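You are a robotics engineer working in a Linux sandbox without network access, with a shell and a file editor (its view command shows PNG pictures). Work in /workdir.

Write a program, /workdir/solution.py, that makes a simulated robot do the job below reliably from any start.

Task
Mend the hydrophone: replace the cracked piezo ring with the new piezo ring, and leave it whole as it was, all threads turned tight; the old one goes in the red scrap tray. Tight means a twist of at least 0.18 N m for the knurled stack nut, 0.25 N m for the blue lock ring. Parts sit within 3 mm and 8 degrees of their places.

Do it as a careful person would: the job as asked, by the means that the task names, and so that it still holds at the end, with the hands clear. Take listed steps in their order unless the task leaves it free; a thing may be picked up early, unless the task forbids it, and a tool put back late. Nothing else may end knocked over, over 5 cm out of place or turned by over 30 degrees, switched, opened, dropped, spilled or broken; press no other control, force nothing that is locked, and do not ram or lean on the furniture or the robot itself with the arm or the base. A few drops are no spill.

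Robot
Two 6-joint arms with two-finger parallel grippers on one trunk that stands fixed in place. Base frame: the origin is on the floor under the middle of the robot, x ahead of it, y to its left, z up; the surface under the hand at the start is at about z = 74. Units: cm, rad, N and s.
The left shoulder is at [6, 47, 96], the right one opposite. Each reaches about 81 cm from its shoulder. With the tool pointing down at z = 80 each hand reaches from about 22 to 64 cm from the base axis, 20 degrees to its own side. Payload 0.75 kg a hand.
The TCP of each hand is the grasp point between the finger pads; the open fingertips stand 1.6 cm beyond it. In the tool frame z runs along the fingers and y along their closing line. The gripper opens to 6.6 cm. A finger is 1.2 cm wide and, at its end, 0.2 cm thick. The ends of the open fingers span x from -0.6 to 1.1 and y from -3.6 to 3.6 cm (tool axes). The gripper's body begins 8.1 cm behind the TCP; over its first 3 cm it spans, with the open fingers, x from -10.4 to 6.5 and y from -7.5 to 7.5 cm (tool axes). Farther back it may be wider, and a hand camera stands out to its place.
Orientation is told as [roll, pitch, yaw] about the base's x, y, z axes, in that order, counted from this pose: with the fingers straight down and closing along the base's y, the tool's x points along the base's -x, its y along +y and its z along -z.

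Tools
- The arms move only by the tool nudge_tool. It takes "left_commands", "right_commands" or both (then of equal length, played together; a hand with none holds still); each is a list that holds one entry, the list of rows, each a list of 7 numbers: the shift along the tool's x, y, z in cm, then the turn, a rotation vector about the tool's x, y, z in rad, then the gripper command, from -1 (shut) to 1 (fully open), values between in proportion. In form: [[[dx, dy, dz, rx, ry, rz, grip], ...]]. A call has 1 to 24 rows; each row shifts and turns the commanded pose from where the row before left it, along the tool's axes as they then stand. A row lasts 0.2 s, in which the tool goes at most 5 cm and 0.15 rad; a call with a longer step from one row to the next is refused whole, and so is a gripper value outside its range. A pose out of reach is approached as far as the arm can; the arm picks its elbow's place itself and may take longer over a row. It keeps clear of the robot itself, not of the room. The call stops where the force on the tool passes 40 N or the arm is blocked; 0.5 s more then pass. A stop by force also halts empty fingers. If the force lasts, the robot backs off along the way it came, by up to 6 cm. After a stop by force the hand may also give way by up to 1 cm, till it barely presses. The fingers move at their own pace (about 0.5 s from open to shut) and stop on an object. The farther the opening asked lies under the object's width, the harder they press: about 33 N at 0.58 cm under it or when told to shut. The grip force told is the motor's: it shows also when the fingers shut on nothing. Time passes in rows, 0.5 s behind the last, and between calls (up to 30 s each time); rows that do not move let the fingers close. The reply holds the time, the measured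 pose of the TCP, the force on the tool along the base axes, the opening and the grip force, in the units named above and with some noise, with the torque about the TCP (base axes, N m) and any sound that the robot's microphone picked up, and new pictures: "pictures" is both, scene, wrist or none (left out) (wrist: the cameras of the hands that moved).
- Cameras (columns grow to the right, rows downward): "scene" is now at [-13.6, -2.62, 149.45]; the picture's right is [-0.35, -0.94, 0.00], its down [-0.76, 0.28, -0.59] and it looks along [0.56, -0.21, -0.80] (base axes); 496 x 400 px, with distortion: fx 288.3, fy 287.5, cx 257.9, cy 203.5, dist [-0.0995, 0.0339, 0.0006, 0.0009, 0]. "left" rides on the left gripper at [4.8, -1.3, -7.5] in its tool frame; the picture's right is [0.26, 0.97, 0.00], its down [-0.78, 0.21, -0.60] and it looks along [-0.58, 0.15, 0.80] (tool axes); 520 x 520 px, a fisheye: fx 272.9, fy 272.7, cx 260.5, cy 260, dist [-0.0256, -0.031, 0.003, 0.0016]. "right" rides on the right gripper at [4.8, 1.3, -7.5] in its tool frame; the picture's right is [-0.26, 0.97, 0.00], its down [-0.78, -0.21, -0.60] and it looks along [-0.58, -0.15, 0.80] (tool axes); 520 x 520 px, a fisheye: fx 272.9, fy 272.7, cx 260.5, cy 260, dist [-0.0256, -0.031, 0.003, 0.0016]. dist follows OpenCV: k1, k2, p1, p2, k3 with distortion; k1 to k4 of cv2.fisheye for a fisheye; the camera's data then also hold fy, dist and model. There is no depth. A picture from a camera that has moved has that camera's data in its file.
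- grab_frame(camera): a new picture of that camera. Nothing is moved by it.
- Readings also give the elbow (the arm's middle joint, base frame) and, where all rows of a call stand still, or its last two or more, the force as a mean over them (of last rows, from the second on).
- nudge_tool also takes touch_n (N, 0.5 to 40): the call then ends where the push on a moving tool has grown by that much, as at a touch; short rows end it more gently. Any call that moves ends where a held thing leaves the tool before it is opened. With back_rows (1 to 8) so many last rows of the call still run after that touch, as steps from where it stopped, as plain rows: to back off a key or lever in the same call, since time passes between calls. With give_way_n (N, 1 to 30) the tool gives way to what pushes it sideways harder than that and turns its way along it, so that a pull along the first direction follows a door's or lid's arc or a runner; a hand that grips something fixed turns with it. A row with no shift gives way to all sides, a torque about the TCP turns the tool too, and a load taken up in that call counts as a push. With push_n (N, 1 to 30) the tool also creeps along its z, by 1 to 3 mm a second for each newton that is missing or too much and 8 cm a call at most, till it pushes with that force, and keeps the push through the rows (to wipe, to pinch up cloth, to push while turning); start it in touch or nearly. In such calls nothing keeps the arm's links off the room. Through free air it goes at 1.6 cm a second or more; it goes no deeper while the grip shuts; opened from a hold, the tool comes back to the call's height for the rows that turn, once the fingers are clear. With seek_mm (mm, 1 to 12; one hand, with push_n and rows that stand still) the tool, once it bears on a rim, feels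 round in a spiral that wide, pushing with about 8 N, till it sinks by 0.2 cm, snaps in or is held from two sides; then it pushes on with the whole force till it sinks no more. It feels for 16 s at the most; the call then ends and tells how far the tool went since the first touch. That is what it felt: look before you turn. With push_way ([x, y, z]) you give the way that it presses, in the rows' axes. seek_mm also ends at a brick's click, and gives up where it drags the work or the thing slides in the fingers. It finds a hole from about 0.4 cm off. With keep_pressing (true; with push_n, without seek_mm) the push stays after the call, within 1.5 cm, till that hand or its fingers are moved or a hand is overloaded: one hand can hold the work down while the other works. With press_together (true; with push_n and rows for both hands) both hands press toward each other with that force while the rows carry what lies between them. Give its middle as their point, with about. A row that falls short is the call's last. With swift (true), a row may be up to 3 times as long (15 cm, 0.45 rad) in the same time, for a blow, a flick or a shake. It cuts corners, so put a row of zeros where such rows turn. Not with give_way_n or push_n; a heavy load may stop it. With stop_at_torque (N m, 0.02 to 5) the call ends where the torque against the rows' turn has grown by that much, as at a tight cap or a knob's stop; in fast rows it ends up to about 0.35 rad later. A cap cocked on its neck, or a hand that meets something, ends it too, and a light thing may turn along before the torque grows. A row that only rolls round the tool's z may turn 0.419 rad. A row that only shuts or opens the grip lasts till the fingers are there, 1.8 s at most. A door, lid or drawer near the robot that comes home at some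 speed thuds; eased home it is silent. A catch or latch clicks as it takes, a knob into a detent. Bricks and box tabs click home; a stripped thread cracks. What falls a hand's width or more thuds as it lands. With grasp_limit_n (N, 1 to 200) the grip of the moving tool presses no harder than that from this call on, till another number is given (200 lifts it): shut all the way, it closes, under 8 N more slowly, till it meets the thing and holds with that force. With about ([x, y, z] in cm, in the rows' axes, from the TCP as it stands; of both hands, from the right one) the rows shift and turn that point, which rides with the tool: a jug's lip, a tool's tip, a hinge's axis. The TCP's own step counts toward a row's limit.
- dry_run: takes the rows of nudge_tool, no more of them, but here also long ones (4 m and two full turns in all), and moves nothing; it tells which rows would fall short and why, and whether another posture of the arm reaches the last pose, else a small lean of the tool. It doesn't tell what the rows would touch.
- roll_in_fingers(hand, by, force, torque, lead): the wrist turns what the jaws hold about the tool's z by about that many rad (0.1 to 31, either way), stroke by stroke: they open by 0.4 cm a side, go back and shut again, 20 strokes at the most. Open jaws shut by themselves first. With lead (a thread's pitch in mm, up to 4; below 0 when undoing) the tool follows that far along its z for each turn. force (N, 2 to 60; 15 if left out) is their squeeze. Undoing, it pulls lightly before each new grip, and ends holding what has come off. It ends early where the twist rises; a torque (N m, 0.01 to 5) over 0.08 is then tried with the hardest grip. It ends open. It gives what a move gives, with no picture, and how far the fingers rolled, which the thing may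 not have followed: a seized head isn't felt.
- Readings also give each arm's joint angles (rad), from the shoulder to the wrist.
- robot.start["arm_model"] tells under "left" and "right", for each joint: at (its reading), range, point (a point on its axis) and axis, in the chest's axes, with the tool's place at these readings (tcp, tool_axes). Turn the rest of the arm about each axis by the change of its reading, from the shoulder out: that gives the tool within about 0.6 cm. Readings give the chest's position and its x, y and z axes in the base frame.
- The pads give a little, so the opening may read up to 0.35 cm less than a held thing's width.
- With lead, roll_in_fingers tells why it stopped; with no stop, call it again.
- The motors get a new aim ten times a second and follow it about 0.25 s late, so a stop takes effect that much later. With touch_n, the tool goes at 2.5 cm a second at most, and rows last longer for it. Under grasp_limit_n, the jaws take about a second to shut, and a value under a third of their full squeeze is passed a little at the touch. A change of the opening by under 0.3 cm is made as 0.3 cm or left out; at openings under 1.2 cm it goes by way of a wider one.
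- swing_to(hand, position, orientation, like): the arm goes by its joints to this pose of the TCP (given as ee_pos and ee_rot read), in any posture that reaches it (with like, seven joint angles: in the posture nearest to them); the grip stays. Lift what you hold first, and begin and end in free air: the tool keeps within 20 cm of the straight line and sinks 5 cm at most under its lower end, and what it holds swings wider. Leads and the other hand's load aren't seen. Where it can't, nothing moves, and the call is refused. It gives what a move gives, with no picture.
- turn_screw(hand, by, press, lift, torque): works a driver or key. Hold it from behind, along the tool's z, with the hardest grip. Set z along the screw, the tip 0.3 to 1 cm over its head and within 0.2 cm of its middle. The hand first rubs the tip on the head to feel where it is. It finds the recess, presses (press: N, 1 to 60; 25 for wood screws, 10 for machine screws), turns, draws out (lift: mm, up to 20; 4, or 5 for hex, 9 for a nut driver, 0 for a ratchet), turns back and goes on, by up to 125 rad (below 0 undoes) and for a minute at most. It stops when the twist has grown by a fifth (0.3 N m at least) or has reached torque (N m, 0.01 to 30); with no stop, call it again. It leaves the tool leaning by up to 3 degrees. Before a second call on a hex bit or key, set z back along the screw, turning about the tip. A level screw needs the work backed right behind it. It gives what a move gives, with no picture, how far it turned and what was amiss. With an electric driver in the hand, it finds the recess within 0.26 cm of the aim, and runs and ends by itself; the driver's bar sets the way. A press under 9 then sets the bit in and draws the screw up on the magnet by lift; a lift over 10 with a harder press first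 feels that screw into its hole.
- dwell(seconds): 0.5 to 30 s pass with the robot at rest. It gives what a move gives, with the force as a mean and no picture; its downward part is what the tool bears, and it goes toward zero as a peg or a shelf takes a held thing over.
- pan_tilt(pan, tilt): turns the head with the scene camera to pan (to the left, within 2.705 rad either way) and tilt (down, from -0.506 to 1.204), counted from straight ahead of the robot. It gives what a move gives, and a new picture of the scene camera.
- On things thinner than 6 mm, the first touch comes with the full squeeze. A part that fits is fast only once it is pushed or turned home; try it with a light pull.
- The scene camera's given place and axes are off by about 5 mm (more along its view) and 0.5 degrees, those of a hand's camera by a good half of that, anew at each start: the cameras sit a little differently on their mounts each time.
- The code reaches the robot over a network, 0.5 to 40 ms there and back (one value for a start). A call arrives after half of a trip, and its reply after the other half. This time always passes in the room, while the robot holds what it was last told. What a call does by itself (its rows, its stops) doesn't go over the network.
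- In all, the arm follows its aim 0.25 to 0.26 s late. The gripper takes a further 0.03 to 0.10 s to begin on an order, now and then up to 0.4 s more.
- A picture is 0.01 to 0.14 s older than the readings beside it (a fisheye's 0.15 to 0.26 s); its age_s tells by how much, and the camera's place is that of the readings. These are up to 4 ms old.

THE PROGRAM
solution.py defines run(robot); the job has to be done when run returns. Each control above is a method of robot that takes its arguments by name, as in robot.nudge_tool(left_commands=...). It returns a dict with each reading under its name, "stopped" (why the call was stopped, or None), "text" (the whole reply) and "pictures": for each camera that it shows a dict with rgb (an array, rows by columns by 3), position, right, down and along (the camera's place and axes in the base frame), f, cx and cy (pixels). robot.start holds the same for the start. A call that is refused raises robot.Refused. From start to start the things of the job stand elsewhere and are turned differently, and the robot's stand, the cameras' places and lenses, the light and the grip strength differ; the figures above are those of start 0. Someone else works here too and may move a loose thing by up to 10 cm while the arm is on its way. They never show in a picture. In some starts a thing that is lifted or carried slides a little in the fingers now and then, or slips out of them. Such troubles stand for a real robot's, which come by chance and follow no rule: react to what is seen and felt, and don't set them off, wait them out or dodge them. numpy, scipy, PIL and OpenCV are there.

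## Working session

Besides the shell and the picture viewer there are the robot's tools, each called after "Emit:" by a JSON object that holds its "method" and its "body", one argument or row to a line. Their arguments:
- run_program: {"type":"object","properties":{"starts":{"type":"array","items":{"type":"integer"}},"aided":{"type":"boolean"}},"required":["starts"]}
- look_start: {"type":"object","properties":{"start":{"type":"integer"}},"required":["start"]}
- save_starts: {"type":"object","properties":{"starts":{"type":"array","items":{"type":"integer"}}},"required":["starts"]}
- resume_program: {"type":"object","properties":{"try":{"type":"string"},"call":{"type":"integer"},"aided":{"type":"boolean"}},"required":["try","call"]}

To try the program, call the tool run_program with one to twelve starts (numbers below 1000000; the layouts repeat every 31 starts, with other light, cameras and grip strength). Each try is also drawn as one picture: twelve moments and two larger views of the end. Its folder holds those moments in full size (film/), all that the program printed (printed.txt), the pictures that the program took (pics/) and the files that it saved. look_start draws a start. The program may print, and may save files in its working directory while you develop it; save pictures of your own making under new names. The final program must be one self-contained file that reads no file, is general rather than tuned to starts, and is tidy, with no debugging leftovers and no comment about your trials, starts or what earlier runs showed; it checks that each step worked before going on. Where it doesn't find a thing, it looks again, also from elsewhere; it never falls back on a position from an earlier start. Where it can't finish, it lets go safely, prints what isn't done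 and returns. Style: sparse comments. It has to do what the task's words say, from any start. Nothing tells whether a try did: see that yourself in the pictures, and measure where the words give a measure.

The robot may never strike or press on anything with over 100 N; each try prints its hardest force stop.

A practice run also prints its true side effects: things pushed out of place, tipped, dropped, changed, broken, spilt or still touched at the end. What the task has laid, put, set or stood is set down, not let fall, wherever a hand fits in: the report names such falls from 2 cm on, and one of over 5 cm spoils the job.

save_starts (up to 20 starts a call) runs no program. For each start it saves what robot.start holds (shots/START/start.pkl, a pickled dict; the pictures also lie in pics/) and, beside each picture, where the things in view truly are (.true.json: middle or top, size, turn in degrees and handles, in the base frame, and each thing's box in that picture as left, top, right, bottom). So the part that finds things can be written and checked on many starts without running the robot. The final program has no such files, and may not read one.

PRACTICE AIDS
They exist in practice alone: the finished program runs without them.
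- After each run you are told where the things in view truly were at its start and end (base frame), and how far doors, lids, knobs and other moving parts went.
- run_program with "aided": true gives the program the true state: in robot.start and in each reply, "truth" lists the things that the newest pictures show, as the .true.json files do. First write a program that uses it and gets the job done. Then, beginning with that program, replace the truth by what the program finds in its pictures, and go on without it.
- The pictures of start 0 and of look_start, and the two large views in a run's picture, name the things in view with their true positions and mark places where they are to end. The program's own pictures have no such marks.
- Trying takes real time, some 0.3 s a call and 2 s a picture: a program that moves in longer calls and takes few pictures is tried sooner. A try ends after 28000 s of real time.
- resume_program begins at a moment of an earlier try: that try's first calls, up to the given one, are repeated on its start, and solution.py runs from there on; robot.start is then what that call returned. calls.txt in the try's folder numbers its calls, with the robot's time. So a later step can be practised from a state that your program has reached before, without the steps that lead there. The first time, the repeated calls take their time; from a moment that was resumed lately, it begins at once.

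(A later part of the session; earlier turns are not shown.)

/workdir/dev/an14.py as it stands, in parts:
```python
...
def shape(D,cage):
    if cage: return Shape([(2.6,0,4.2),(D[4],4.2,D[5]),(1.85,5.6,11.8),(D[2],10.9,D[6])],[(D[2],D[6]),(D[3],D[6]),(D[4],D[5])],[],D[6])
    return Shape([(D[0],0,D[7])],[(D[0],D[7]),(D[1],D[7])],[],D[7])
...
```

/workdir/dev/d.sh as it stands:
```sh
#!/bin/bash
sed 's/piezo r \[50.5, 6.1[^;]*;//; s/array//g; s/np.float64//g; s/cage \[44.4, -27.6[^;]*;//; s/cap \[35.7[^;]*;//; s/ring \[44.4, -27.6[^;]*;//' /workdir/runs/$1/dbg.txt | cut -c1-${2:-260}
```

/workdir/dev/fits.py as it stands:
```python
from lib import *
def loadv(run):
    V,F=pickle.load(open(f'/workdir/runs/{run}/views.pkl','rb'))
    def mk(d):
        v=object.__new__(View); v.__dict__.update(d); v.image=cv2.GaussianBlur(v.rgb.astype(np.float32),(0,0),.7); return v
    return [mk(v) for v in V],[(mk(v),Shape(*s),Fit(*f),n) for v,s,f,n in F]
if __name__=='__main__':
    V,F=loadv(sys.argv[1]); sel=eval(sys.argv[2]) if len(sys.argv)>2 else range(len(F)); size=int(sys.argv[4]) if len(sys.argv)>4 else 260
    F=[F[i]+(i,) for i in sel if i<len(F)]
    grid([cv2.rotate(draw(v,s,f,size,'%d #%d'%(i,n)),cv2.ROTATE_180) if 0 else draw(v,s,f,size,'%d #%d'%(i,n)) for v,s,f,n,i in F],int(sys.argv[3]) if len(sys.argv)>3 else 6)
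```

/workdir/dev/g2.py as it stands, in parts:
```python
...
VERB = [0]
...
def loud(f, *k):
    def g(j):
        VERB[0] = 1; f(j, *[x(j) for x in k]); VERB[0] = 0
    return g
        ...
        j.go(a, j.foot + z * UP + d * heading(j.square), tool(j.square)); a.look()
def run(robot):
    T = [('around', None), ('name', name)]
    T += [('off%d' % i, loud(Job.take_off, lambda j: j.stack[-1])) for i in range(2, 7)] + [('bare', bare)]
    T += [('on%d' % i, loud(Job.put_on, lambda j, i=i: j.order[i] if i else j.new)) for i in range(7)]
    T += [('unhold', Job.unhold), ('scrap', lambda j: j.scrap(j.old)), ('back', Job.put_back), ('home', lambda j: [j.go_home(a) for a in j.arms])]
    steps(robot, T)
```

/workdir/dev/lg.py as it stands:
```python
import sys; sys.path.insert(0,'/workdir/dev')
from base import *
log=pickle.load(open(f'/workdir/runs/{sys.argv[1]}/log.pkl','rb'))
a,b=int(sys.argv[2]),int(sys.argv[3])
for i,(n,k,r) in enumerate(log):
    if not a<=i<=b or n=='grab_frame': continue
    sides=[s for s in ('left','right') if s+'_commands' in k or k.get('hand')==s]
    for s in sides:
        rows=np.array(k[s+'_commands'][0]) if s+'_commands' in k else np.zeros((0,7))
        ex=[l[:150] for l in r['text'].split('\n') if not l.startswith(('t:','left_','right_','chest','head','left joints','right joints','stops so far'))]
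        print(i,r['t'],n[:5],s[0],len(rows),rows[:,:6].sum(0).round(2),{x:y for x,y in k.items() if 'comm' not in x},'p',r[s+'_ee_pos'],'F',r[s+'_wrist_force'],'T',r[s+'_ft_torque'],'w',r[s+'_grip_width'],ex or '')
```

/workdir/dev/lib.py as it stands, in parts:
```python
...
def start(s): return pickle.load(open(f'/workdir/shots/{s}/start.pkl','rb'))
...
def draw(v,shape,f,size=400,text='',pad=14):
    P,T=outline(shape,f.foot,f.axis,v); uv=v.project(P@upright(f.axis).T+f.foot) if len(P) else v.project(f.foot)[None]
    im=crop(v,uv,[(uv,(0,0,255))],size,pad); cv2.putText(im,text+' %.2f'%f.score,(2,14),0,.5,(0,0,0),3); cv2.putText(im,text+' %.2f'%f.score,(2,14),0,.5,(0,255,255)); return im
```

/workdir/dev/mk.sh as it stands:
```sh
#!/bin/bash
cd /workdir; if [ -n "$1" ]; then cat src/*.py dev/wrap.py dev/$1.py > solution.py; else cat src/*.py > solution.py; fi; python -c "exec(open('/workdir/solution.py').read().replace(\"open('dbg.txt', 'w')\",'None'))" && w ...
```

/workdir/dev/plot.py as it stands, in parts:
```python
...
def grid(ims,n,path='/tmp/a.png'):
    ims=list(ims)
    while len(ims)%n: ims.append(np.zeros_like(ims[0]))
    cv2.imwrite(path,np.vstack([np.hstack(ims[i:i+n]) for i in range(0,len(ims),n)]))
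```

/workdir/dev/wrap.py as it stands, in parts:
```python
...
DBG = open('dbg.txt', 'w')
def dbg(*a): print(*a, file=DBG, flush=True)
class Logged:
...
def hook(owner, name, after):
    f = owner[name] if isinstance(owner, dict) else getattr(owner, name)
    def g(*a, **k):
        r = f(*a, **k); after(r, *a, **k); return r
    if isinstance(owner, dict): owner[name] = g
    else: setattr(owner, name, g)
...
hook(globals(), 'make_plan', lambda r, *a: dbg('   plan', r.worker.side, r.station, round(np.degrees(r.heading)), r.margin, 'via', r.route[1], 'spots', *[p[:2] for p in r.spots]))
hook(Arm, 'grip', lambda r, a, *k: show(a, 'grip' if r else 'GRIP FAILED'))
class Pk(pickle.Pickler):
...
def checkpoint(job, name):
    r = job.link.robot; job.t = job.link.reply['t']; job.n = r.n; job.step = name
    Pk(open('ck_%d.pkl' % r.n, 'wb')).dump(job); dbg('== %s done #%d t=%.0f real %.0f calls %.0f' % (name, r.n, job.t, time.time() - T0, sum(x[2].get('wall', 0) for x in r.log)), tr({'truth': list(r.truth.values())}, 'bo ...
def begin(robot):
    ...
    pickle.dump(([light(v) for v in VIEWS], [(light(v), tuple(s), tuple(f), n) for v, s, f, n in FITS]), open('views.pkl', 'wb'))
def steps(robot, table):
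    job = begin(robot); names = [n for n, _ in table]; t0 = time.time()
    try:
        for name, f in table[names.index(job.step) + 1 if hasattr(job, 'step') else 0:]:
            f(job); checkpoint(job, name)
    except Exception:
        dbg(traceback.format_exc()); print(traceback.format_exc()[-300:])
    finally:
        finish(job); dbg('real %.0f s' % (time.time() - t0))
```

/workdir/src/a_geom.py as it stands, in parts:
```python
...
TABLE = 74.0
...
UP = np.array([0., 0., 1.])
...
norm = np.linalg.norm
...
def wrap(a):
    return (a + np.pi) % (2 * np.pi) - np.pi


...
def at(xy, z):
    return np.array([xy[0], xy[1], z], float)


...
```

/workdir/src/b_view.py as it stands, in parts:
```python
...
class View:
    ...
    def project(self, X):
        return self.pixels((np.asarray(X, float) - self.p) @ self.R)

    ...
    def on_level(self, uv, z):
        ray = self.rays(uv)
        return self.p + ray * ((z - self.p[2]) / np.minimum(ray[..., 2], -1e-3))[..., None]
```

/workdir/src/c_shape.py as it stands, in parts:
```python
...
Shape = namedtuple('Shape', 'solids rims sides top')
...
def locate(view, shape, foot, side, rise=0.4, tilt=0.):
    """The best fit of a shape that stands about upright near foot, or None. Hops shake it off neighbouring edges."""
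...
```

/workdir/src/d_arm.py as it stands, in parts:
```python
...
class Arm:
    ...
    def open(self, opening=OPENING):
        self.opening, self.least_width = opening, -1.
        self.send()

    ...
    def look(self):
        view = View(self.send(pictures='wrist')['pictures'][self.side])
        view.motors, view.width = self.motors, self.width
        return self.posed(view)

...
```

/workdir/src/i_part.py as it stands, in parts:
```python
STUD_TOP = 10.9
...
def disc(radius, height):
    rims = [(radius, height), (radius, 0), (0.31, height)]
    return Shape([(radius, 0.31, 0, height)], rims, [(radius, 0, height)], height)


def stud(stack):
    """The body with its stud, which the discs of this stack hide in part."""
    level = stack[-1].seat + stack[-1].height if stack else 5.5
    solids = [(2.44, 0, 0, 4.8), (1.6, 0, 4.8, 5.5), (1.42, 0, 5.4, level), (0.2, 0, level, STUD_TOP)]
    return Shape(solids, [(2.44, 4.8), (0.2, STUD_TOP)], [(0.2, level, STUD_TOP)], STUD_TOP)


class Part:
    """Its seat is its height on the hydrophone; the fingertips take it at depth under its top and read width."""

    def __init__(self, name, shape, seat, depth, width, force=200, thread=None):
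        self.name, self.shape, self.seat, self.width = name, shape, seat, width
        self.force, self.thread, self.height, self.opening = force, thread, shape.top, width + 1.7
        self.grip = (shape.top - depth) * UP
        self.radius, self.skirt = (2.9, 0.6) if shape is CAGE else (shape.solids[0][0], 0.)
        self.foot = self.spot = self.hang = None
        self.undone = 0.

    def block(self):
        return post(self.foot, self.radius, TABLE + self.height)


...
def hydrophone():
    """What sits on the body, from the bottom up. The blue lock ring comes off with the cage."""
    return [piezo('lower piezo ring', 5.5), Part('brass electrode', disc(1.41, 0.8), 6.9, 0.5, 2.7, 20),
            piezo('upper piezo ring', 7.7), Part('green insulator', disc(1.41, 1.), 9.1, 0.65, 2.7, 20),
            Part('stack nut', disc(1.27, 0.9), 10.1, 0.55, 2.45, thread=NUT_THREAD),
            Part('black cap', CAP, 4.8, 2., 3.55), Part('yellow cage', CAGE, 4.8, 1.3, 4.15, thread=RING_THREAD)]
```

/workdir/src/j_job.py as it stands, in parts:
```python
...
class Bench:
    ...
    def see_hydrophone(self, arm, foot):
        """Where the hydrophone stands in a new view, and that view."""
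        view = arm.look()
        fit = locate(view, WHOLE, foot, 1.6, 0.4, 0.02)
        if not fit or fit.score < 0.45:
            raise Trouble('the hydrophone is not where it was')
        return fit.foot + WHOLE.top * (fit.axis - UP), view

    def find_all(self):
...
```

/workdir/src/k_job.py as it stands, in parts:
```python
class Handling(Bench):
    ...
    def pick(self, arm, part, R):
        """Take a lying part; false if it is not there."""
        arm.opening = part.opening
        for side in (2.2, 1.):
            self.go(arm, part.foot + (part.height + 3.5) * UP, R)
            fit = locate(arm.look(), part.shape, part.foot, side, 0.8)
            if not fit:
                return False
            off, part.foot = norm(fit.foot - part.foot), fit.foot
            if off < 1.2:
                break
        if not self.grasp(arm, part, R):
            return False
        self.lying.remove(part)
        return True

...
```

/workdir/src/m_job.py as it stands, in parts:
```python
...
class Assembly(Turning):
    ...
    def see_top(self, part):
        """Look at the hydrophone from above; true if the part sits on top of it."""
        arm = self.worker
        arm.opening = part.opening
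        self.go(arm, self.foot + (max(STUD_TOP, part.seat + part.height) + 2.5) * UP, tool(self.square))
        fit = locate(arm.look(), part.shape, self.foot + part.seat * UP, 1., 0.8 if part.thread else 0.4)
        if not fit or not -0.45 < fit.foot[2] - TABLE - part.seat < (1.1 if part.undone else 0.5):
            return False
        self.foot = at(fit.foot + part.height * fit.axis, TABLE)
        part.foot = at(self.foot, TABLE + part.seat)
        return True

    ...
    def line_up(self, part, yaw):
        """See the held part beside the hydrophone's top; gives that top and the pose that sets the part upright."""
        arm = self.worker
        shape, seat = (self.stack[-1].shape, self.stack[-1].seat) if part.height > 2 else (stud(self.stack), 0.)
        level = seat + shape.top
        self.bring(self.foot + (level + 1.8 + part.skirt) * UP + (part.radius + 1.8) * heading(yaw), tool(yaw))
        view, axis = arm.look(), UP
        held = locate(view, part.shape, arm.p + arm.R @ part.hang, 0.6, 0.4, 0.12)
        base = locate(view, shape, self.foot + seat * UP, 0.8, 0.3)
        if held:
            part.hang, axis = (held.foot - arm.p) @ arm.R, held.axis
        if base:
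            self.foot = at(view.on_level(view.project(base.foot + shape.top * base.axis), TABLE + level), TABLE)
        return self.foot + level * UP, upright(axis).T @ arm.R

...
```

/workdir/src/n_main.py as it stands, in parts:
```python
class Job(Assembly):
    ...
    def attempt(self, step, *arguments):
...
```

```bash
cd /workdir; dev/d.sh 033_start1 230 | grep -v "^  File\|^    [a-z~^]"; python dev/lg.py 033_start1 66 76 | cut -c1-250
```

```text
resumed /workdir/runs/032_start1/ck_167.pkl around
   cracked lower piezo ring
['lower piezo ring', 'brass electrode', 'upper piezo ring', 'green insulator', 'stack nut', 'black cap', 'yellow cage']
== name done #170 t=334 real 503 calls 14 body [43.6, -8.4, 79.5] y69 t0
     fit #172 h0.9 [44.32 -8.68 84.07] tilt [-0.7  0.4] s 0.77
     settle #173 True [0.04 0.15 0.2 ] bias [ 0.02 -0.08 -0.02]
     settle #174 True [-0.21 -0.12 -0.16] bias [ 0.09 -0.04  0.04]
     settle #178 True [-0.07 -0.12 -0.07] bias [0.14 0.11 0.43]
   grip #179 r [44.28 -8.83 84.4 ] yaw -96 F [-1.2, -1.8, -0.4] T [0.05, 0.21, 0.04] w 2.48
     turn #181 u 0.00 yaw 3.29 cmd 0.01 False [44.32 -8.62 84.49] Tz -0.1 Fz -2.2 2.48 body [43.6, -8.4, 79.5] y69 t1; nut [44.4, -8.6, 84.7] y-7 t1
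     settle #182 True [-0.02  0.09  0.1 ] bias [0.14 0.11 0.43]
   grip #183 r [44.32 -8.6  84.63] yaw -96 F [6.4, 5.5, 0.1] T [0.03, 0.25, 0.08] w 2.48
     turn #184 u 0.79 yaw 3.29 cmd 0.01 False [44.49 -8.55 84.74] Tz -0.08 Fz 0.7 2.48 body [43.6, -8.4, 79.5] y69 t1; nut [44.4, -8.6, 84.7] y-83 t1
     settle #185 True [ 0.01  0.07 -0.14] bias [0.14 0.11 0.43]
   grip #186 r [44.32 -8.61 84.47] yaw -96 F [9.7, 8.1, -0.5] T [0.07, 0.24, 0.09] w 2.48
     turn #187 u 1.58 yaw 3.28 cmd 0.02 False [44.51 -8.57 84.59] Tz -0.09 Fz -1.8 2.45 body [43.6, -8.4, 79.5] y69 t1; nut [44.4, -8.6, 84.8] y-161 t1
     settle #190 True [ 0.12  0.08 -0.12] bias [0.05 0.03 0.54]
   grip #191 r [44.38 -8.55 84.58] yaw -96 F [5.1, 4.7, -0.7] T [-0.06, -0.02, 0.01] w 2.4
     turn #192 u 2.37 yaw 3.29 cmd 0.01 False [44.39 -8.69 84.69] Tz -0.04 Fz -5.4 2.4 body [43.5, -8.4, 79.5] y69 t0; nut [44.3, -8.7, 84.9] y117 t0
     settle #193 True [-0.11  0.07  0.05] bias [0.05 0.03 0.54]
   grip #194 r [44.22 -8.62 84.84] yaw -96 F [4.2, 2.1, -0.1] T [0.13, -0.11, 0.05] w 2.4
     turn #195 u 3.16 yaw 3.28 cmd 0.02 False [44.39 -8.62 84.94] Tz -0.07 Fz 0.5 2.4 body [43.5, -8.4, 79.5] y69 t1; nut [44.2, -8.6, 85.0] y42 t1
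     settle #197 True [-0.06  0.24  0.01] bias [ 0.07 -0.05  0.54]
   grip #198 r [44.27 -8.41 84.85] yaw -96 F [5.5, 5.8, 0.9] T [-0.08, 0.05, -0.02] w 2.42
     turn #199 u 3.95 yaw 3.28 cmd 0.02 False [44.58 -8.63 84.95] Tz -0.12 Fz -0.8 2.4 body [43.5, -8.4, 79.5] y69 t0; nut [44.2, -8.7, 85.0] y-33 t1
     settle #200 True [ 0.02  0.11 -0.15] bias [ 0.07 -0.05  0.54]
   grip #201 r [44.29 -8.51 84.78] yaw -96 F [8.3, 8.0, 0.2] T [-0.1, 0.2, 0.08] w 2.45
     turn #202 u 4.73 yaw 3.29 cmd 0.02 False [44.46 -8.62 84.9 ] Tz -0.09 Fz 0.7 2.45 body [43.5, -8.4, 79.5] y69 t1; nut [44.2, -8.6, 85.1] y-108 t1
     settle #205 True [0.05 0.05 0.09] bias [ 0.08 -0.05  0.59]
   grip #206 r [44.35 -8.52 85.08] yaw -96 F [3.6, 2.4, 1.0] T [-0.08, 0.09, -0.03] w 2.48
     turn #207 u 5.52 yaw 3.28 cmd 0.02 False [44.51 -8.64 85.18] Tz -0.12 Fz 0.3 2.48 body [43.6, -8.4, 79.5] y69 t0; nut [44.3, -8.7, 85.2] y176 t2
     settle #208 True [-0.03  0.1  -0.2 ] bias [ 0.08 -0.05  0.59]
   grip #209 r [44.24 -8.52 84.87] yaw -96 F [8.6, 8.8, 0.9] T [-0.09, -0.01, 0.01] w 2.48
     turn #210 u 6.31 yaw 3.29 cmd 0.01 False [44.15 -8.33 85.14] Tz -0.11 Fz -0.6 2.48 body [43.5, -8.5, 79.5] y69 t0; nut [43.9, -8.4, 85.4] y100 t1
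     shift #211 to [44.31 -8.67 87.14] off [-0.19  0.19 -0.34] F [0.2, 0.3, -3.7] nut [43.9, -8.5, 87.1] y100 t1  y69 t0
     shift #212 to [44.31 -8.67 87.14] off [-0.12  0.14 -0.25] F [6.7, 6.2, -2.0] nut [44.0, -8.5, 87.2] y100 t1  y69 t0
     settle #213 True [0.06 0.32 0.31] bias [ 0.08 -0.05  0.59]
     shift #214 to [ 48.5  -31.    74.05] off [-0.    0.21  0.28] F [0.5, 0.5, 2.9] nut [48.5, -30.6, 74.6] y-28 t1  y69 t0
== off2 done #215 t=450 real 985 calls 494 body [43.5, -8.5, 79.5] y69 t0
     fit #217 h1.0 [44.27 -8.69 82.96] tilt [ 1.  -1.4] s 0.74
     settle #218 True [-0.18  0.27  0.05] bias [ 0.14 -0.24  0.58]
     settle #219 True [0.01 0.15 0.12] bias [ 0.14 -0.29  0.53]
   grip #220 r [44.32 -8.64 83.58] yaw 158 F [-2.8, -3.8, 0.8] T [0.05, -0.02, -0.03] w 2.7
     shift #221 to [44.29 -8.72 85.58] off [-0.05 -0.1  -0.28] F [1.1, 1.0, -3.8] insulator [44.2, -8.8, 85.3] y71 t1  y69 t0
     shift #222 to [44.29 -8.72 86.38] off [ 0.1   0.07 -0.01] F [6.9, 7.6, -1.2] insulator [44.4, -8.7, 86.4] y71 t0  y69 t0
     settle #223 True [0.22 0.04 0.19] bias [ 0.14 -0.29  0.53]
     shift #224 to [ 43.5  -22.25  74.18] off [0.21 0.06 0.3 ] F [-2.8, -2.7, 6.1] insulator [43.6, -22.2, 74.5] y-71 t1  y69 t0
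== off3 done #225 t=470 real 1070 calls 579 body [43.5, -8.5, 79.5] y69 t0
     fit #227 h1.4 [44.3  -8.73 81.55] tilt [-0.1 -0.2] s 0.61
     settle #228 True [0.07 0.09 0.1 ] bias [ 0.11 -0.33  0.5 ]
     settle #229 True [-0.04 -0.08  0.11] bias [ 0.13 -0.3   0.46]
   grip #230 r [44.26 -8.8  82.27] yaw 158 F [-5.6, -4.9, 0.7] T [0.09, 0.0, -0.03] w 2.73
     shift #231 to [44.3  -8.73 84.27] off [-0.03 -0.06 -0.58] F [-0.2, 0.8, -4.0] piezo r [44.3, -8.8, 83.8] y68 t0  y69 t0
     shift #232 to [44.3  -8.73 86.47] off [-0.01 -0.02 -0.42] F [-1.0, 1.7, -4.8] piezo r [44.3, -8.8, 86.2] y68 t0  y69 t0
     settle #233 True [ 0.07 -0.16  0.08] bias [ 0.13 -0.3   0.46]
     shift #234 to [ 43.51 -27.24  74.27] off [ 0.1  -0.04  0.32] F [0.1, -1.2, 7.8] piezo r [43.5, -27.3, 74.7] y-43 t1  y69 t0
== off4 done #235 t=490 real 1133 calls 642 body [43.5, -8.5, 79.5] y69 t0
     fit #237 h0.8 [44.27 -8.62 80.52] tilt [ 0.9 -0.1] s 0.66
     settle #238 True [0.15 0.17 0.18] bias [ 0.08 -0.36  0.4 ]
     settle #239 True [-0.02  0.06 -0.01] bias [ 0.08 -0.38  0.4 ]
   grip #240 r [44.27 -8.6  81.18] yaw 158 F [-1.3, -1.3, 0.8] T [0.01, -0.01, -0.03] w 2.7
     shift #241 to [44.28 -8.62 83.18] off [-0.13 -0.1  -0.51] F [-0.1, 1.1, -4.4] electrode [44.2, -8.7, 82.8] y70 t1  y69 t0
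     shift #242 to [44.28 -8.62 86.18] off [-0.03 -0.02 -0.36] F [4.4, 5.0, -3.2] electrode [44.3, -8.7, 85.9] y70 t0  y69 t0
   !! #243 stopped in row 5 (right hand): the held thing left the tool; the commanded pose is now the measured one thud
Traceback (most recent call last):
<run_path>.Dropped: the right hand lost its load at [ 42.7 -11.4  88.6]

real 684 s
66 486.6 nudge r 15 [14.25  6.93 11.96 -0.03  0.01  1.94] {'swift': True} p [43.78, -27.17, 77.59] F [2.2, 1.0, 1.4] T [-0.05, 0.05, 0.08] w 2.73 
67 488.1 nudge r 5 [-0.15  0.4   1.79  0.    0.   -0.02] {} p [43.8, -27.06, 76.03] F [0.1, -1.2, 7.8] T [-0.06, 0.23, -0.02] w 2.73 
68 489.9 nudge r 1 [ 0.  0. -0.  0.  0.  0.] {} p [43.74, -27.09, 76.05] F [-4.1, -1.7, -0.2] T [0.07, -0.07, -0.01] w 4.42 
69 493.2 nudge r 14 [-16.47  -0.81 -13.01  -0.01  -0.02  -1.92] {'swift': True} p [43.91, -8.41, 88.89] F [1.4, 1.2, 2.1] T [-0.08, 0.03, -0.06] w 4.42 
70 493.9 nudge r 1 [ 0. -0.  0.  0.  0.  0.] {'pictures': 'wrist'} p [43.91, -8.42, 88.87] F [0.0, 0.0, 2.4] T [-0.1, 0.02, -0.07] w 4.42 
71 496.1 nudge r 6 [ 0.34 -0.18  4.52  0.01  0.01  0.01] {} p [44.06, -8.36, 83.88] F [2.2, 1.4, 1.2] T [-0.03, 0.11, -0.05] w 4.42 
72 497.6 nudge r 5 [-0.04  0.06  1.16  0.   -0.   -0.  ] {} p [43.89, -8.47, 82.59] F [-3.3, -2.8, 0.7] T [0.01, -0.11, -0.02] w 4.42 
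73 499.0 nudge r 1 [-0.  0.  0.  0.  0.  0.] {'grasp_limit_n': 20} p [43.9, -8.51, 82.58] F [-1.3, -1.3, 0.8] T [0.01, -0.01, -0.03] w 2.7 
74 500.7 nudge r 6 [ 0.29 -0.29 -3.06  0.02  0.01 -0.01] {} p [43.79, -8.62, 84.07] F [-0.1, 1.1, -4.4] T [0.01, -0.14, -0.05] w 2.7 
75 502.4 nudge r 6 [ 0.    0.02 -3.    0.   -0.    0.  ] {} p [43.89, -8.54, 87.22] F [4.4, 5.0, -3.2] T [-0.03, 0.06, -0.05] w 2.7 
76 504.7 nudge r 17 [ 6.37  3.17 11.89 -0.01  0.02  2.57] {'swift': True} p [42.57, -11.05, 90.01] F [-3.9, -4.0, -1.0] T [0.06, -0.04, 0.0] w 0.0 ['heard: thud', 'stopped in row 5 (right hand): the held thing left the tool; the commanded pose is now
```

```bash
cd /workdir; python dev/fits.py 033_start1 "range(4)" 4 380; ls runs/033_start1/film; python - <<'E'
import cv2,glob
a=cv2.imread('/tmp/a.png'); f=sorted(glob.glob('/workdir/runs/033_start1/film/*'))[-1]; b=cv2.imread(f); print(f,b.shape)
b=cv2.resize(b,(760,760*b.shape[0]//b.shape[1])); import numpy as np
c=np.zeros((a.shape[0]+b.shape[0],a.shape[1],3),np.uint8); c[:a.shape[0]]=a; c[a.shape[0]:,:760]=b; cv2.imwrite('/tmp/a.png',c)
E
```

```text
00_192s.png
01_216s.png
02_230s.png
03_261s.png
04_292s.png
05_309s.png
06_345s.png
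07_366s.png
08_410s.png
09_454s.png
10_478s.png
11_505s.png
/workdir/runs/033_start1/film/11_505s.png (400, 640, 3)
```

View /tmp/a.png

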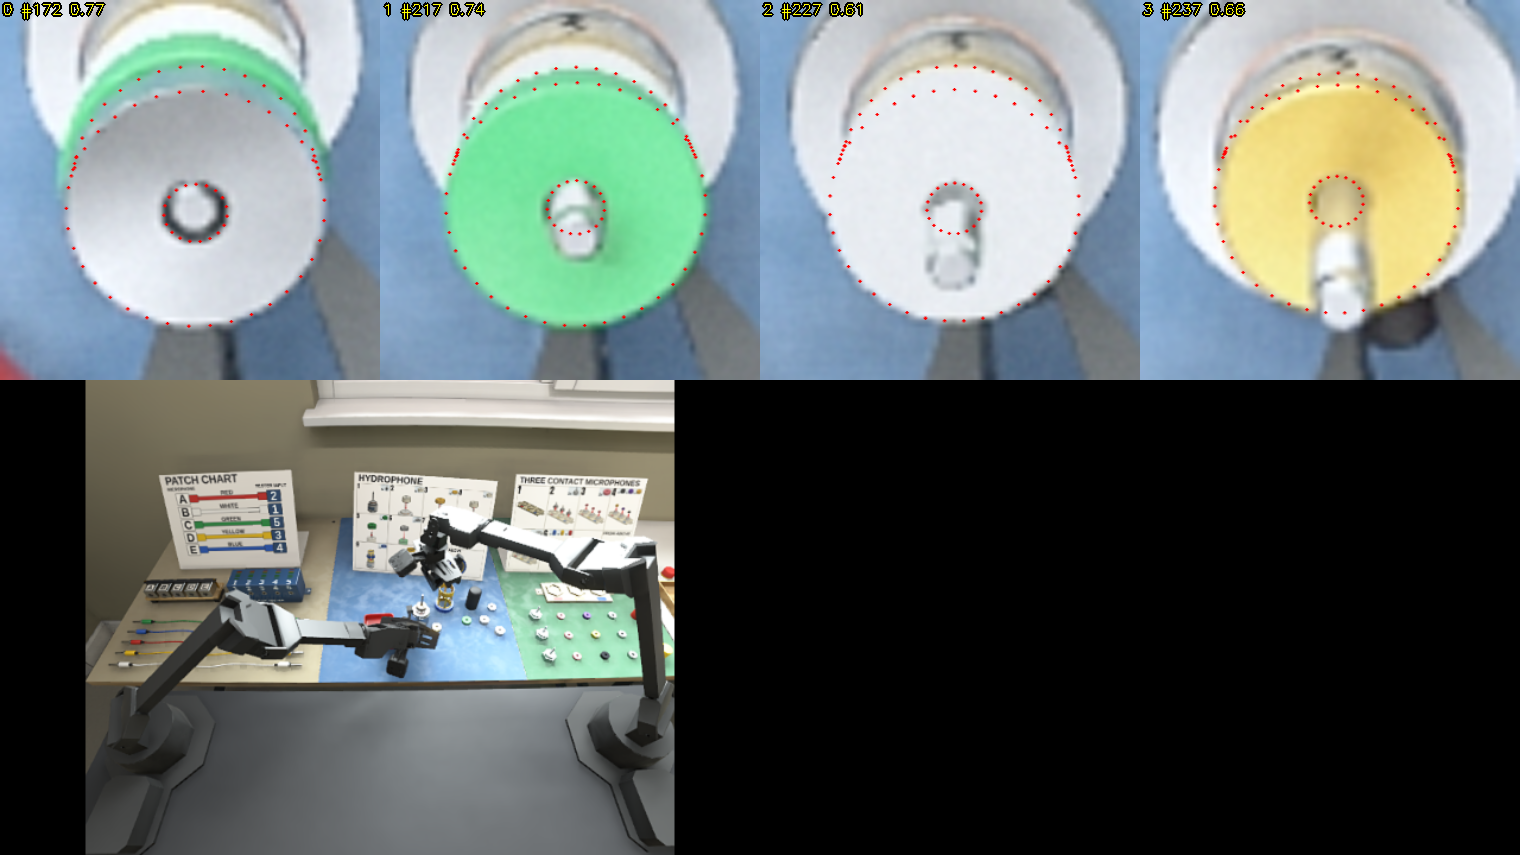

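```bash
cd /workdir; cat > /tmp/z.py <<'E'
import sys; sys.path.insert(0,'/workdir/dev')
from fits import *
V,F=loadv('033_start1'); H=hydrophone(); ims=[]
for (v,s,f,n),k in zip(F,(5,4,3,2)):
    for var in range(3):
        sh=stud(H[:min(k,4)])
        if var==1: sh=sh._replace(rims=[(2.44,4.8)],sides=[])
        if var==2: sh=sh._replace(rims=[(2.44,4.8),(1.6,5.5)],sides=[])
        g=locate(v,sh,np.array([44.3,-8.7,74.]),.8,.3)
        if g:
            top=v.on_level(v.project(g.foot+sh.top*g.axis),84.9); fl=v.on_level(v.project(g.foot+4.8*g.axis),78.8)
            print(n,var,g.foot,np.degrees(g.axis[:2]).round(1),'%.2f'%g.score,top,fl,'disc',f.foot+s.top*f.axis)
            if var==0: ims.append(draw(v,sh,g,380))
grid(ims,4)
E
python /tmp/z.py
```

```text
172 0 [44.348 -8.642 73.931] [-0.2 -0. ] 0.76 [44.327 -8.66  84.9  ] [44.344 -8.653 78.8  ] disc [44.313 -8.669 84.974]
172 1 [44.34  -8.651 73.912] [-0.1  0.1] 0.84 [44.342 -8.65  84.9  ] [44.347 -8.655 78.8  ] disc [44.313 -8.669 84.974]
172 2 [44.343 -8.61  73.893] [-0.2 -0.4] 0.66 [44.334 -8.714 84.9  ] [44.346 -8.662 78.8  ] disc [44.313 -8.669 84.974]
217 0 [44.249 -8.658 73.912] [ 0.1 -0.3] 0.70 [44.298 -8.726 84.9  ] [44.276 -8.692 78.8  ] disc [44.288 -8.716 83.959]
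217 1 [44.27  -8.679 73.927] [-0.1 -0. ] 0.74 [44.27 -8.7  84.9 ] [44.275 -8.691 78.8  ] disc [44.288 -8.716 83.959]
217 2 [44.348 -8.74  74.086] [ 0.1 -0. ] 0.66 [44.334 -8.725 84.9  ] [44.337 -8.73  78.8  ] disc [44.288 -8.716 83.959]
227 0 [44.327 -8.746 73.925] [-0.5  0.3] 0.73 [44.248 -8.706 84.9  ] [44.297 -8.732 78.8  ] disc [44.3   -8.733 82.952]
227 1 [44.298 -8.719 73.907] [-0.2 -0. ] 0.86 [44.288 -8.744 84.9  ] [44.299 -8.735 78.8  ] disc [44.3   -8.733 82.952]
227 2 [44.336 -8.682 73.912] [-0.7 -0.6] 0.71 [44.239 -8.816 84.9  ] [44.298 -8.746 78.8  ] disc [44.3   -8.733 82.952]
237 0 [44.205 -8.697 73.897] [1.1 0.1] 0.72 [44.44  -8.699 84.9  ] [44.316 -8.703 78.8  ] disc [44.281 -8.624 81.32 ]
237 1 [44.297 -8.689 73.933] [-0.1 -0.1] 0.86 [44.305 -8.723 84.9  ] [44.305 -8.707 78.8  ] disc [44.281 -8.624 81.32 ]
237 2 [44.301 -8.69  73.958] [-0.  -0.2] 0.74 [44.313 -8.731 84.9  ] [44.309 -8.71  78.8  ] disc [44.281 -8.624 81.32 ]
```

View /tmp/a.png

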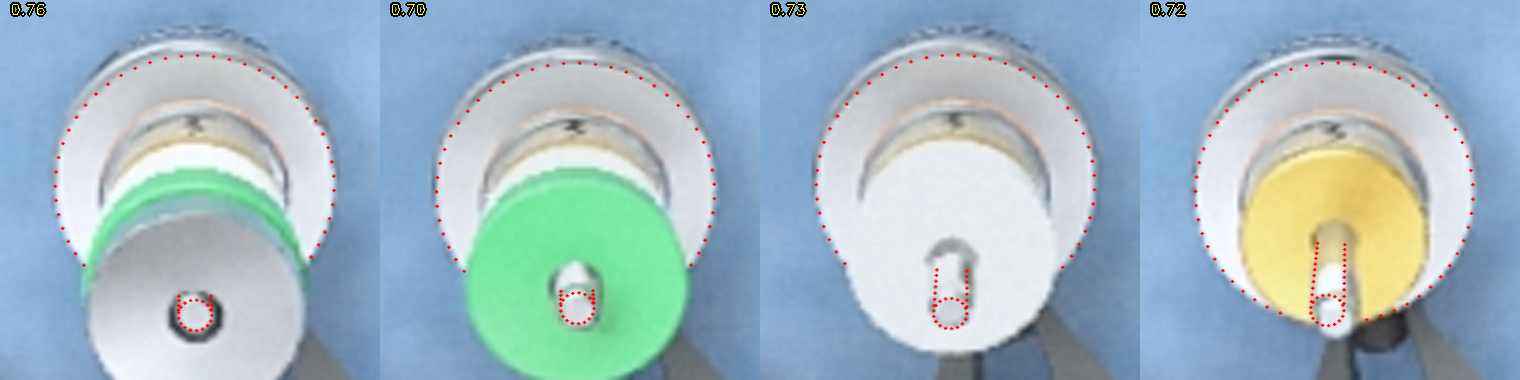

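```bash
cd /workdir; python - <<'E'
def sub(f,a,b,n=1):
    s=open(f).read(); assert s.count(a)>=1,(f,a); open(f,'w').write(s.replace(a,b,n))
p='src/i_part.py'
s=open(p).read(); a=s.index("def stud("); b=s.index("class Part:")
s=s[:a]+'''def flange(stack):
    """The top of the body, which the discs of this stack hide in part."""
    level = stack[-1].seat + stack[-1].height if stack else 5.5
    return Shape([(2.44, 0, 0, 4.8), (1.45, 0, 4.8, level)], [(2.44, 4.8)], [], 4.8)


'''+s[b:]
open(p,'w').write(s)
sub(p,"disc(1.41, 0.8)","disc(1.385, 0.8)"); sub(p,"disc(1.41, 1.)","disc(1.4, 1.)")
open('src/c_shape.py','a').write('''

def standing(view, shape, fit, level, doubt=1.):
    """The foot of a fitted shape, slid along the line of sight to a known level unless that is further than doubt."""
    top = fit.foot + shape.top * fit.axis
    if abs(fit.foot[2] - level) < doubt:
        top = view.on_level(view.project(top), level + shape.top)
    return top - shape.top * UP
''')
sub('src/k_job.py',"""            fit = locate(arm.look(), part.shape, part.foot, side, 0.8)
            if not fit:
                return False
            off, part.foot = norm(fit.foot - part.foot), fit.foot
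""","""            view = arm.look()
            fit = locate(view, part.shape, part.foot, side, 0.8)
            if not fit:
                return False
            off, part.foot = norm(fit.foot - part.foot), standing(view, part.shape, fit, TABLE, 0.3)
""")
m='src/m_job.py'
sub(m,"""        fit = locate(arm.look(), part.shape, self.foot + part.seat * UP, 1., 0.8 if part.thread else 0.4)
        if not fit or not -0.45 < fit.foot[2] - TABLE - part.seat < (1.1 if part.undone else 0.5):
            return False
        self.foot = at(fit.foot + part.height * fit.axis, TABLE)
        part.foot = at(self.foot, TABLE + part.seat)
""","""        view, level = arm.look(), TABLE + part.seat
        fit = locate(view, part.shape, at(self.foot, level), 1., 0.8 if part.thread else 0.4)
        if not fit or not -0.45 < fit.foot[2] - level < (1.1 if part.undone else 0.5):
            return False
        part.foot = standing(view, part.shape, fit, level, 0.45)
        self.foot = at(part.foot, TABLE)
""")
sub(m,"""        shape, seat = (self.stack[-1].shape, self.stack[-1].seat) if part.height > 2 else (stud(self.stack), 0.)
        level = seat + shape.top
""","""        shape, seat = (self.stack[-1].shape, self.stack[-1].seat) if part.height > 2 else (flange(self.stack), 0.)
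        level = max(STUD_TOP, seat + shape.top)
""")
sub(m,"""        held = locate(view, part.shape, arm.p + arm.R @ part.hang, 0.6, 0.4, 0.12)
""","""        foot = arm.p + arm.R @ part.hang
        held = locate(view, part.shape, foot, 0.6, 0.4, 0.12)
""")
sub(m,"""            part.hang, axis = (held.foot - arm.p) @ arm.R, held.axis
""","""            axis = held.axis
            foot = standing(view, part.shape, held, foot[2], 0.25) + part.height * (UP - axis)
            part.hang = (foot - arm.p) @ arm.R
""")
sub(m,"at(view.on_level(view.project(base.foot + shape.top * base.axis), TABLE + level), TABLE)","at(standing(view, shape, base, TABLE + seat), TABLE)")
sub('dev/wrap.py',"print(traceback.format_exc()[-300:])","print(traceback.format_exc()[-200:]); checkpoint(job, getattr(job, 'step', None))")
g='dev/g2.py'
sub(g,"VERB[0] = 1; f(j, *[x(j) for x in k]); VERB[0] = 0","VERB[0] = 1; j.attempt(f.__get__(j), *[x(j) for x in k]); VERB[0] = 0")
sub(g,"def run(robot):\n","""def fresh(j):
    for x in j.stack + j.lying:
        for y in hydrophone():
            if y.name == x.name: x.shape, x.grip = y.shape, y.grip
def run(robot):
    if robot.start['t'] == 0: return print(time.ctime())
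""")
sub(g,"    steps(robot, T)","    steps(robot, T, fresh)")
sub('dev/wrap.py',"def steps(robot, table):\n    job = begin(robot);","def steps(robot, table, first=id):\n    job = begin(robot); first(job);")
sub('dev/wrap.py',"hook(Arm, 'grip'","_print = print\ndef print(*a, **k):\n    _print(*a, **k)\n    if not k: dbg('PRINT', *a)\nhook(Arm, 'grip'")
E
sed -i "s/^def dbg(\*a): print(/def dbg(*a): __import__('builtins').print(/" dev/wrap.py; dev/mk.sh g2
```

```text
1773 solution.py
```

Emit:
{"method": "resume_program", "body": {
  "try": "033_start1",
  "call": 235,
  "aided": true
}}

```text
start 1: the program ran to its end; ended at 891 s after 228 calls; force stops 0; side effects: hy body is still touched; hy nut is still touched; picture: runs/034_start1/film.png
truly, at the start (base frame, cm): hydrophone body middle [45.4, -7.0, 79.5], turned -87.0 degrees; piezo ring middle [50.5, 6.1, 74.7], turned 87.0 degrees; yellow guard cage middle [44.7, -7.0, 82.7], turned -87.0 degrees; black hydrophone cap middle [44.7, -7.0, 82.3], turned -87.0 degrees; blue lock ring middle [44.7, -7.0, 78.9], turned -87.0 degrees; red scrap tray top [39.5, 2.8, 74.4], turned -177.0 degrees; red scrap tray middle [39.5, 2.8, 75.2], turned -177.0 degrees; yellow jack plug middle [33.1, 26.9, 74.7], turned 177.0 degrees; red jack plug middle [36.8, 26.9, 74.7], turned 177.0 degrees; white jack plug middle [29.4, 26.9, 74.7], turned 177.0 degrees; blue jack plug middle [40.5, 26.9, 74.7], turned 177.0 degrees; green jack plug middle [44.2, 26.9, 74.7], turned 177.0 degrees; microphone foot middle [38.1, -42.9, 76.4], turned -105.0 degrees; microphone foot middle [31.1, -42.9, 76.4], turned -80.0 degrees; microphone foot middle [45.1, -42.9, 76.4], turned -65.0 degrees; hydrophone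 leaflet middle [71.8, -10.1, 87.3], turned -97.0 degrees
truly, at the end (base frame, cm): hydrophone body middle [44.0, -8.1, 79.5], turned 70.0 degrees; piezo ring middle [44.7, -8.4, 80.3], turned 159.0 degrees; brass electrode middle [44.7, -8.4, 81.3], turned 63.0 degrees; piezo ring middle [44.7, -8.4, 82.4], turned 70.0 degrees; green insulator middle [44.7, -8.4, 83.6], turned 89.0 degrees; yellow guard cage middle [49.7, -16.2, 77.9], turned -3.0 degrees; knurled stack nut middle [44.7, -8.5, 84.6], turned 74.0 degrees; black hydrophone cap middle [49.7, -24.6, 77.5], turned -32.0 degrees; blue lock ring middle [49.6, -16.3, 74.7], turned 104.0 degrees; cracked piezo ring middle [38.5, -22.1, 74.7], turned -52.0 degrees; red scrap tray top [39.5, 2.8, 74.4], turned -177.0 degrees; red scrap tray middle [39.5, 2.8, 75.2], turned -177.0 degrees; hydrophone leaflet middle [71.8, -10.1, 87.3], turned -97.0 degrees; blue jack plug middle [40.5, 26.9, 74.7], turned 177.0 degrees; red jack plug middle [36.8, 26.9, 74.7], turned 177.0 degrees; green jack plug middle [44.2, 26.9, 74.7], turned 177.0 degrees
Trying again: the right hand lost its load at [44.9 -9.3 84.7].
Trying again: the right hand lost its load at [44.6 -8.1 84.9].
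Trying again: the stack nut could not be gripped to turn it.
^^^^^^^^
  File "solution.py", line 502, in send
    raise Dropped(f'the {self.side} hand lost its load at {np.round(self.p, 1)}')
<run_path>.Dropped: the right hand lost its load at [45.2 -6.7 84.9]
```

Emit:
{"method": "run_program", "body": {
  "starts": [1],
  "aided": true
}}

```text
start 1: the program ran to its end; ended at 0 s after 0 calls; force stops 0; side effects: none; picture: runs/035_start1/film.png
truly, at the start (base frame, cm): hydrophone body middle [45.4, -7.0, 79.5], turned -87.0 degrees; piezo ring middle [50.5, 6.1, 74.7], turned 87.0 degrees; yellow guard cage middle [44.7, -7.0, 82.7], turned -87.0 degrees; black hydrophone cap middle [44.7, -7.0, 82.3], turned -87.0 degrees; blue lock ring middle [44.7, -7.0, 78.9], turned -87.0 degrees; red scrap tray top [39.5, 2.8, 74.4], turned -177.0 degrees; red scrap tray middle [39.5, 2.8, 75.2], turned -177.0 degrees; yellow jack plug middle [33.1, 26.9, 74.7], turned 177.0 degrees; red jack plug middle [36.8, 26.9, 74.7], turned 177.0 degrees; white jack plug middle [29.4, 26.9, 74.7], turned 177.0 degrees; blue jack plug middle [40.5, 26.9, 74.7], turned 177.0 degrees; green jack plug middle [44.2, 26.9, 74.7], turned 177.0 degrees; microphone foot middle [38.1, -42.9, 76.4], turned -105.0 degrees; microphone foot middle [31.1, -42.9, 76.4], turned -80.0 degrees; microphone foot middle [45.1, -42.9, 76.4], turned -65.0 degrees; hydrophone leaflet middle [71.8, -10.1, 87.3], turned -97.0 degrees
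truly, at the end (base frame, cm): hydrophone body middle [45.4, -7.0, 79.5], turned -87.0 degrees; piezo ring middle [50.5, 6.1, 74.7], turned 87.0 degrees; yellow guard cage middle [44.7, -7.0, 82.7], turned -87.0 degrees; black hydrophone cap middle [44.7, -7.0, 82.3], turned -87.0 degrees; blue lock ring middle [44.7, -7.0, 78.9], turned -87.0 degrees; red scrap tray top [39.5, 2.8, 74.4], turned -177.0 degrees; red scrap tray middle [39.5, 2.8, 75.2], turned -177.0 degrees; yellow jack plug middle [33.1, 26.9, 74.7], turned 177.0 degrees; red jack plug middle [36.8, 26.9, 74.7], turned 177.0 degrees; white jack plug middle [29.4, 26.9, 74.7], turned 177.0 degrees; blue jack plug middle [40.5, 26.9, 74.7], turned 177.0 degrees; green jack plug middle [44.2, 26.9, 74.7], turned 177.0 degrees; microphone foot middle [38.1, -42.9, 76.4], turned -105.0 degrees; microphone foot middle [31.1, -42.9, 76.4], turned -80.0 degrees; microphone foot middle [45.1, -42.9, 76.4], turned -65.0 degrees; hydrophone leaflet middle [71.8, -10.1, 87.3], turned -97.0 degrees
Sun Dec 27 23:38:54 2026
```

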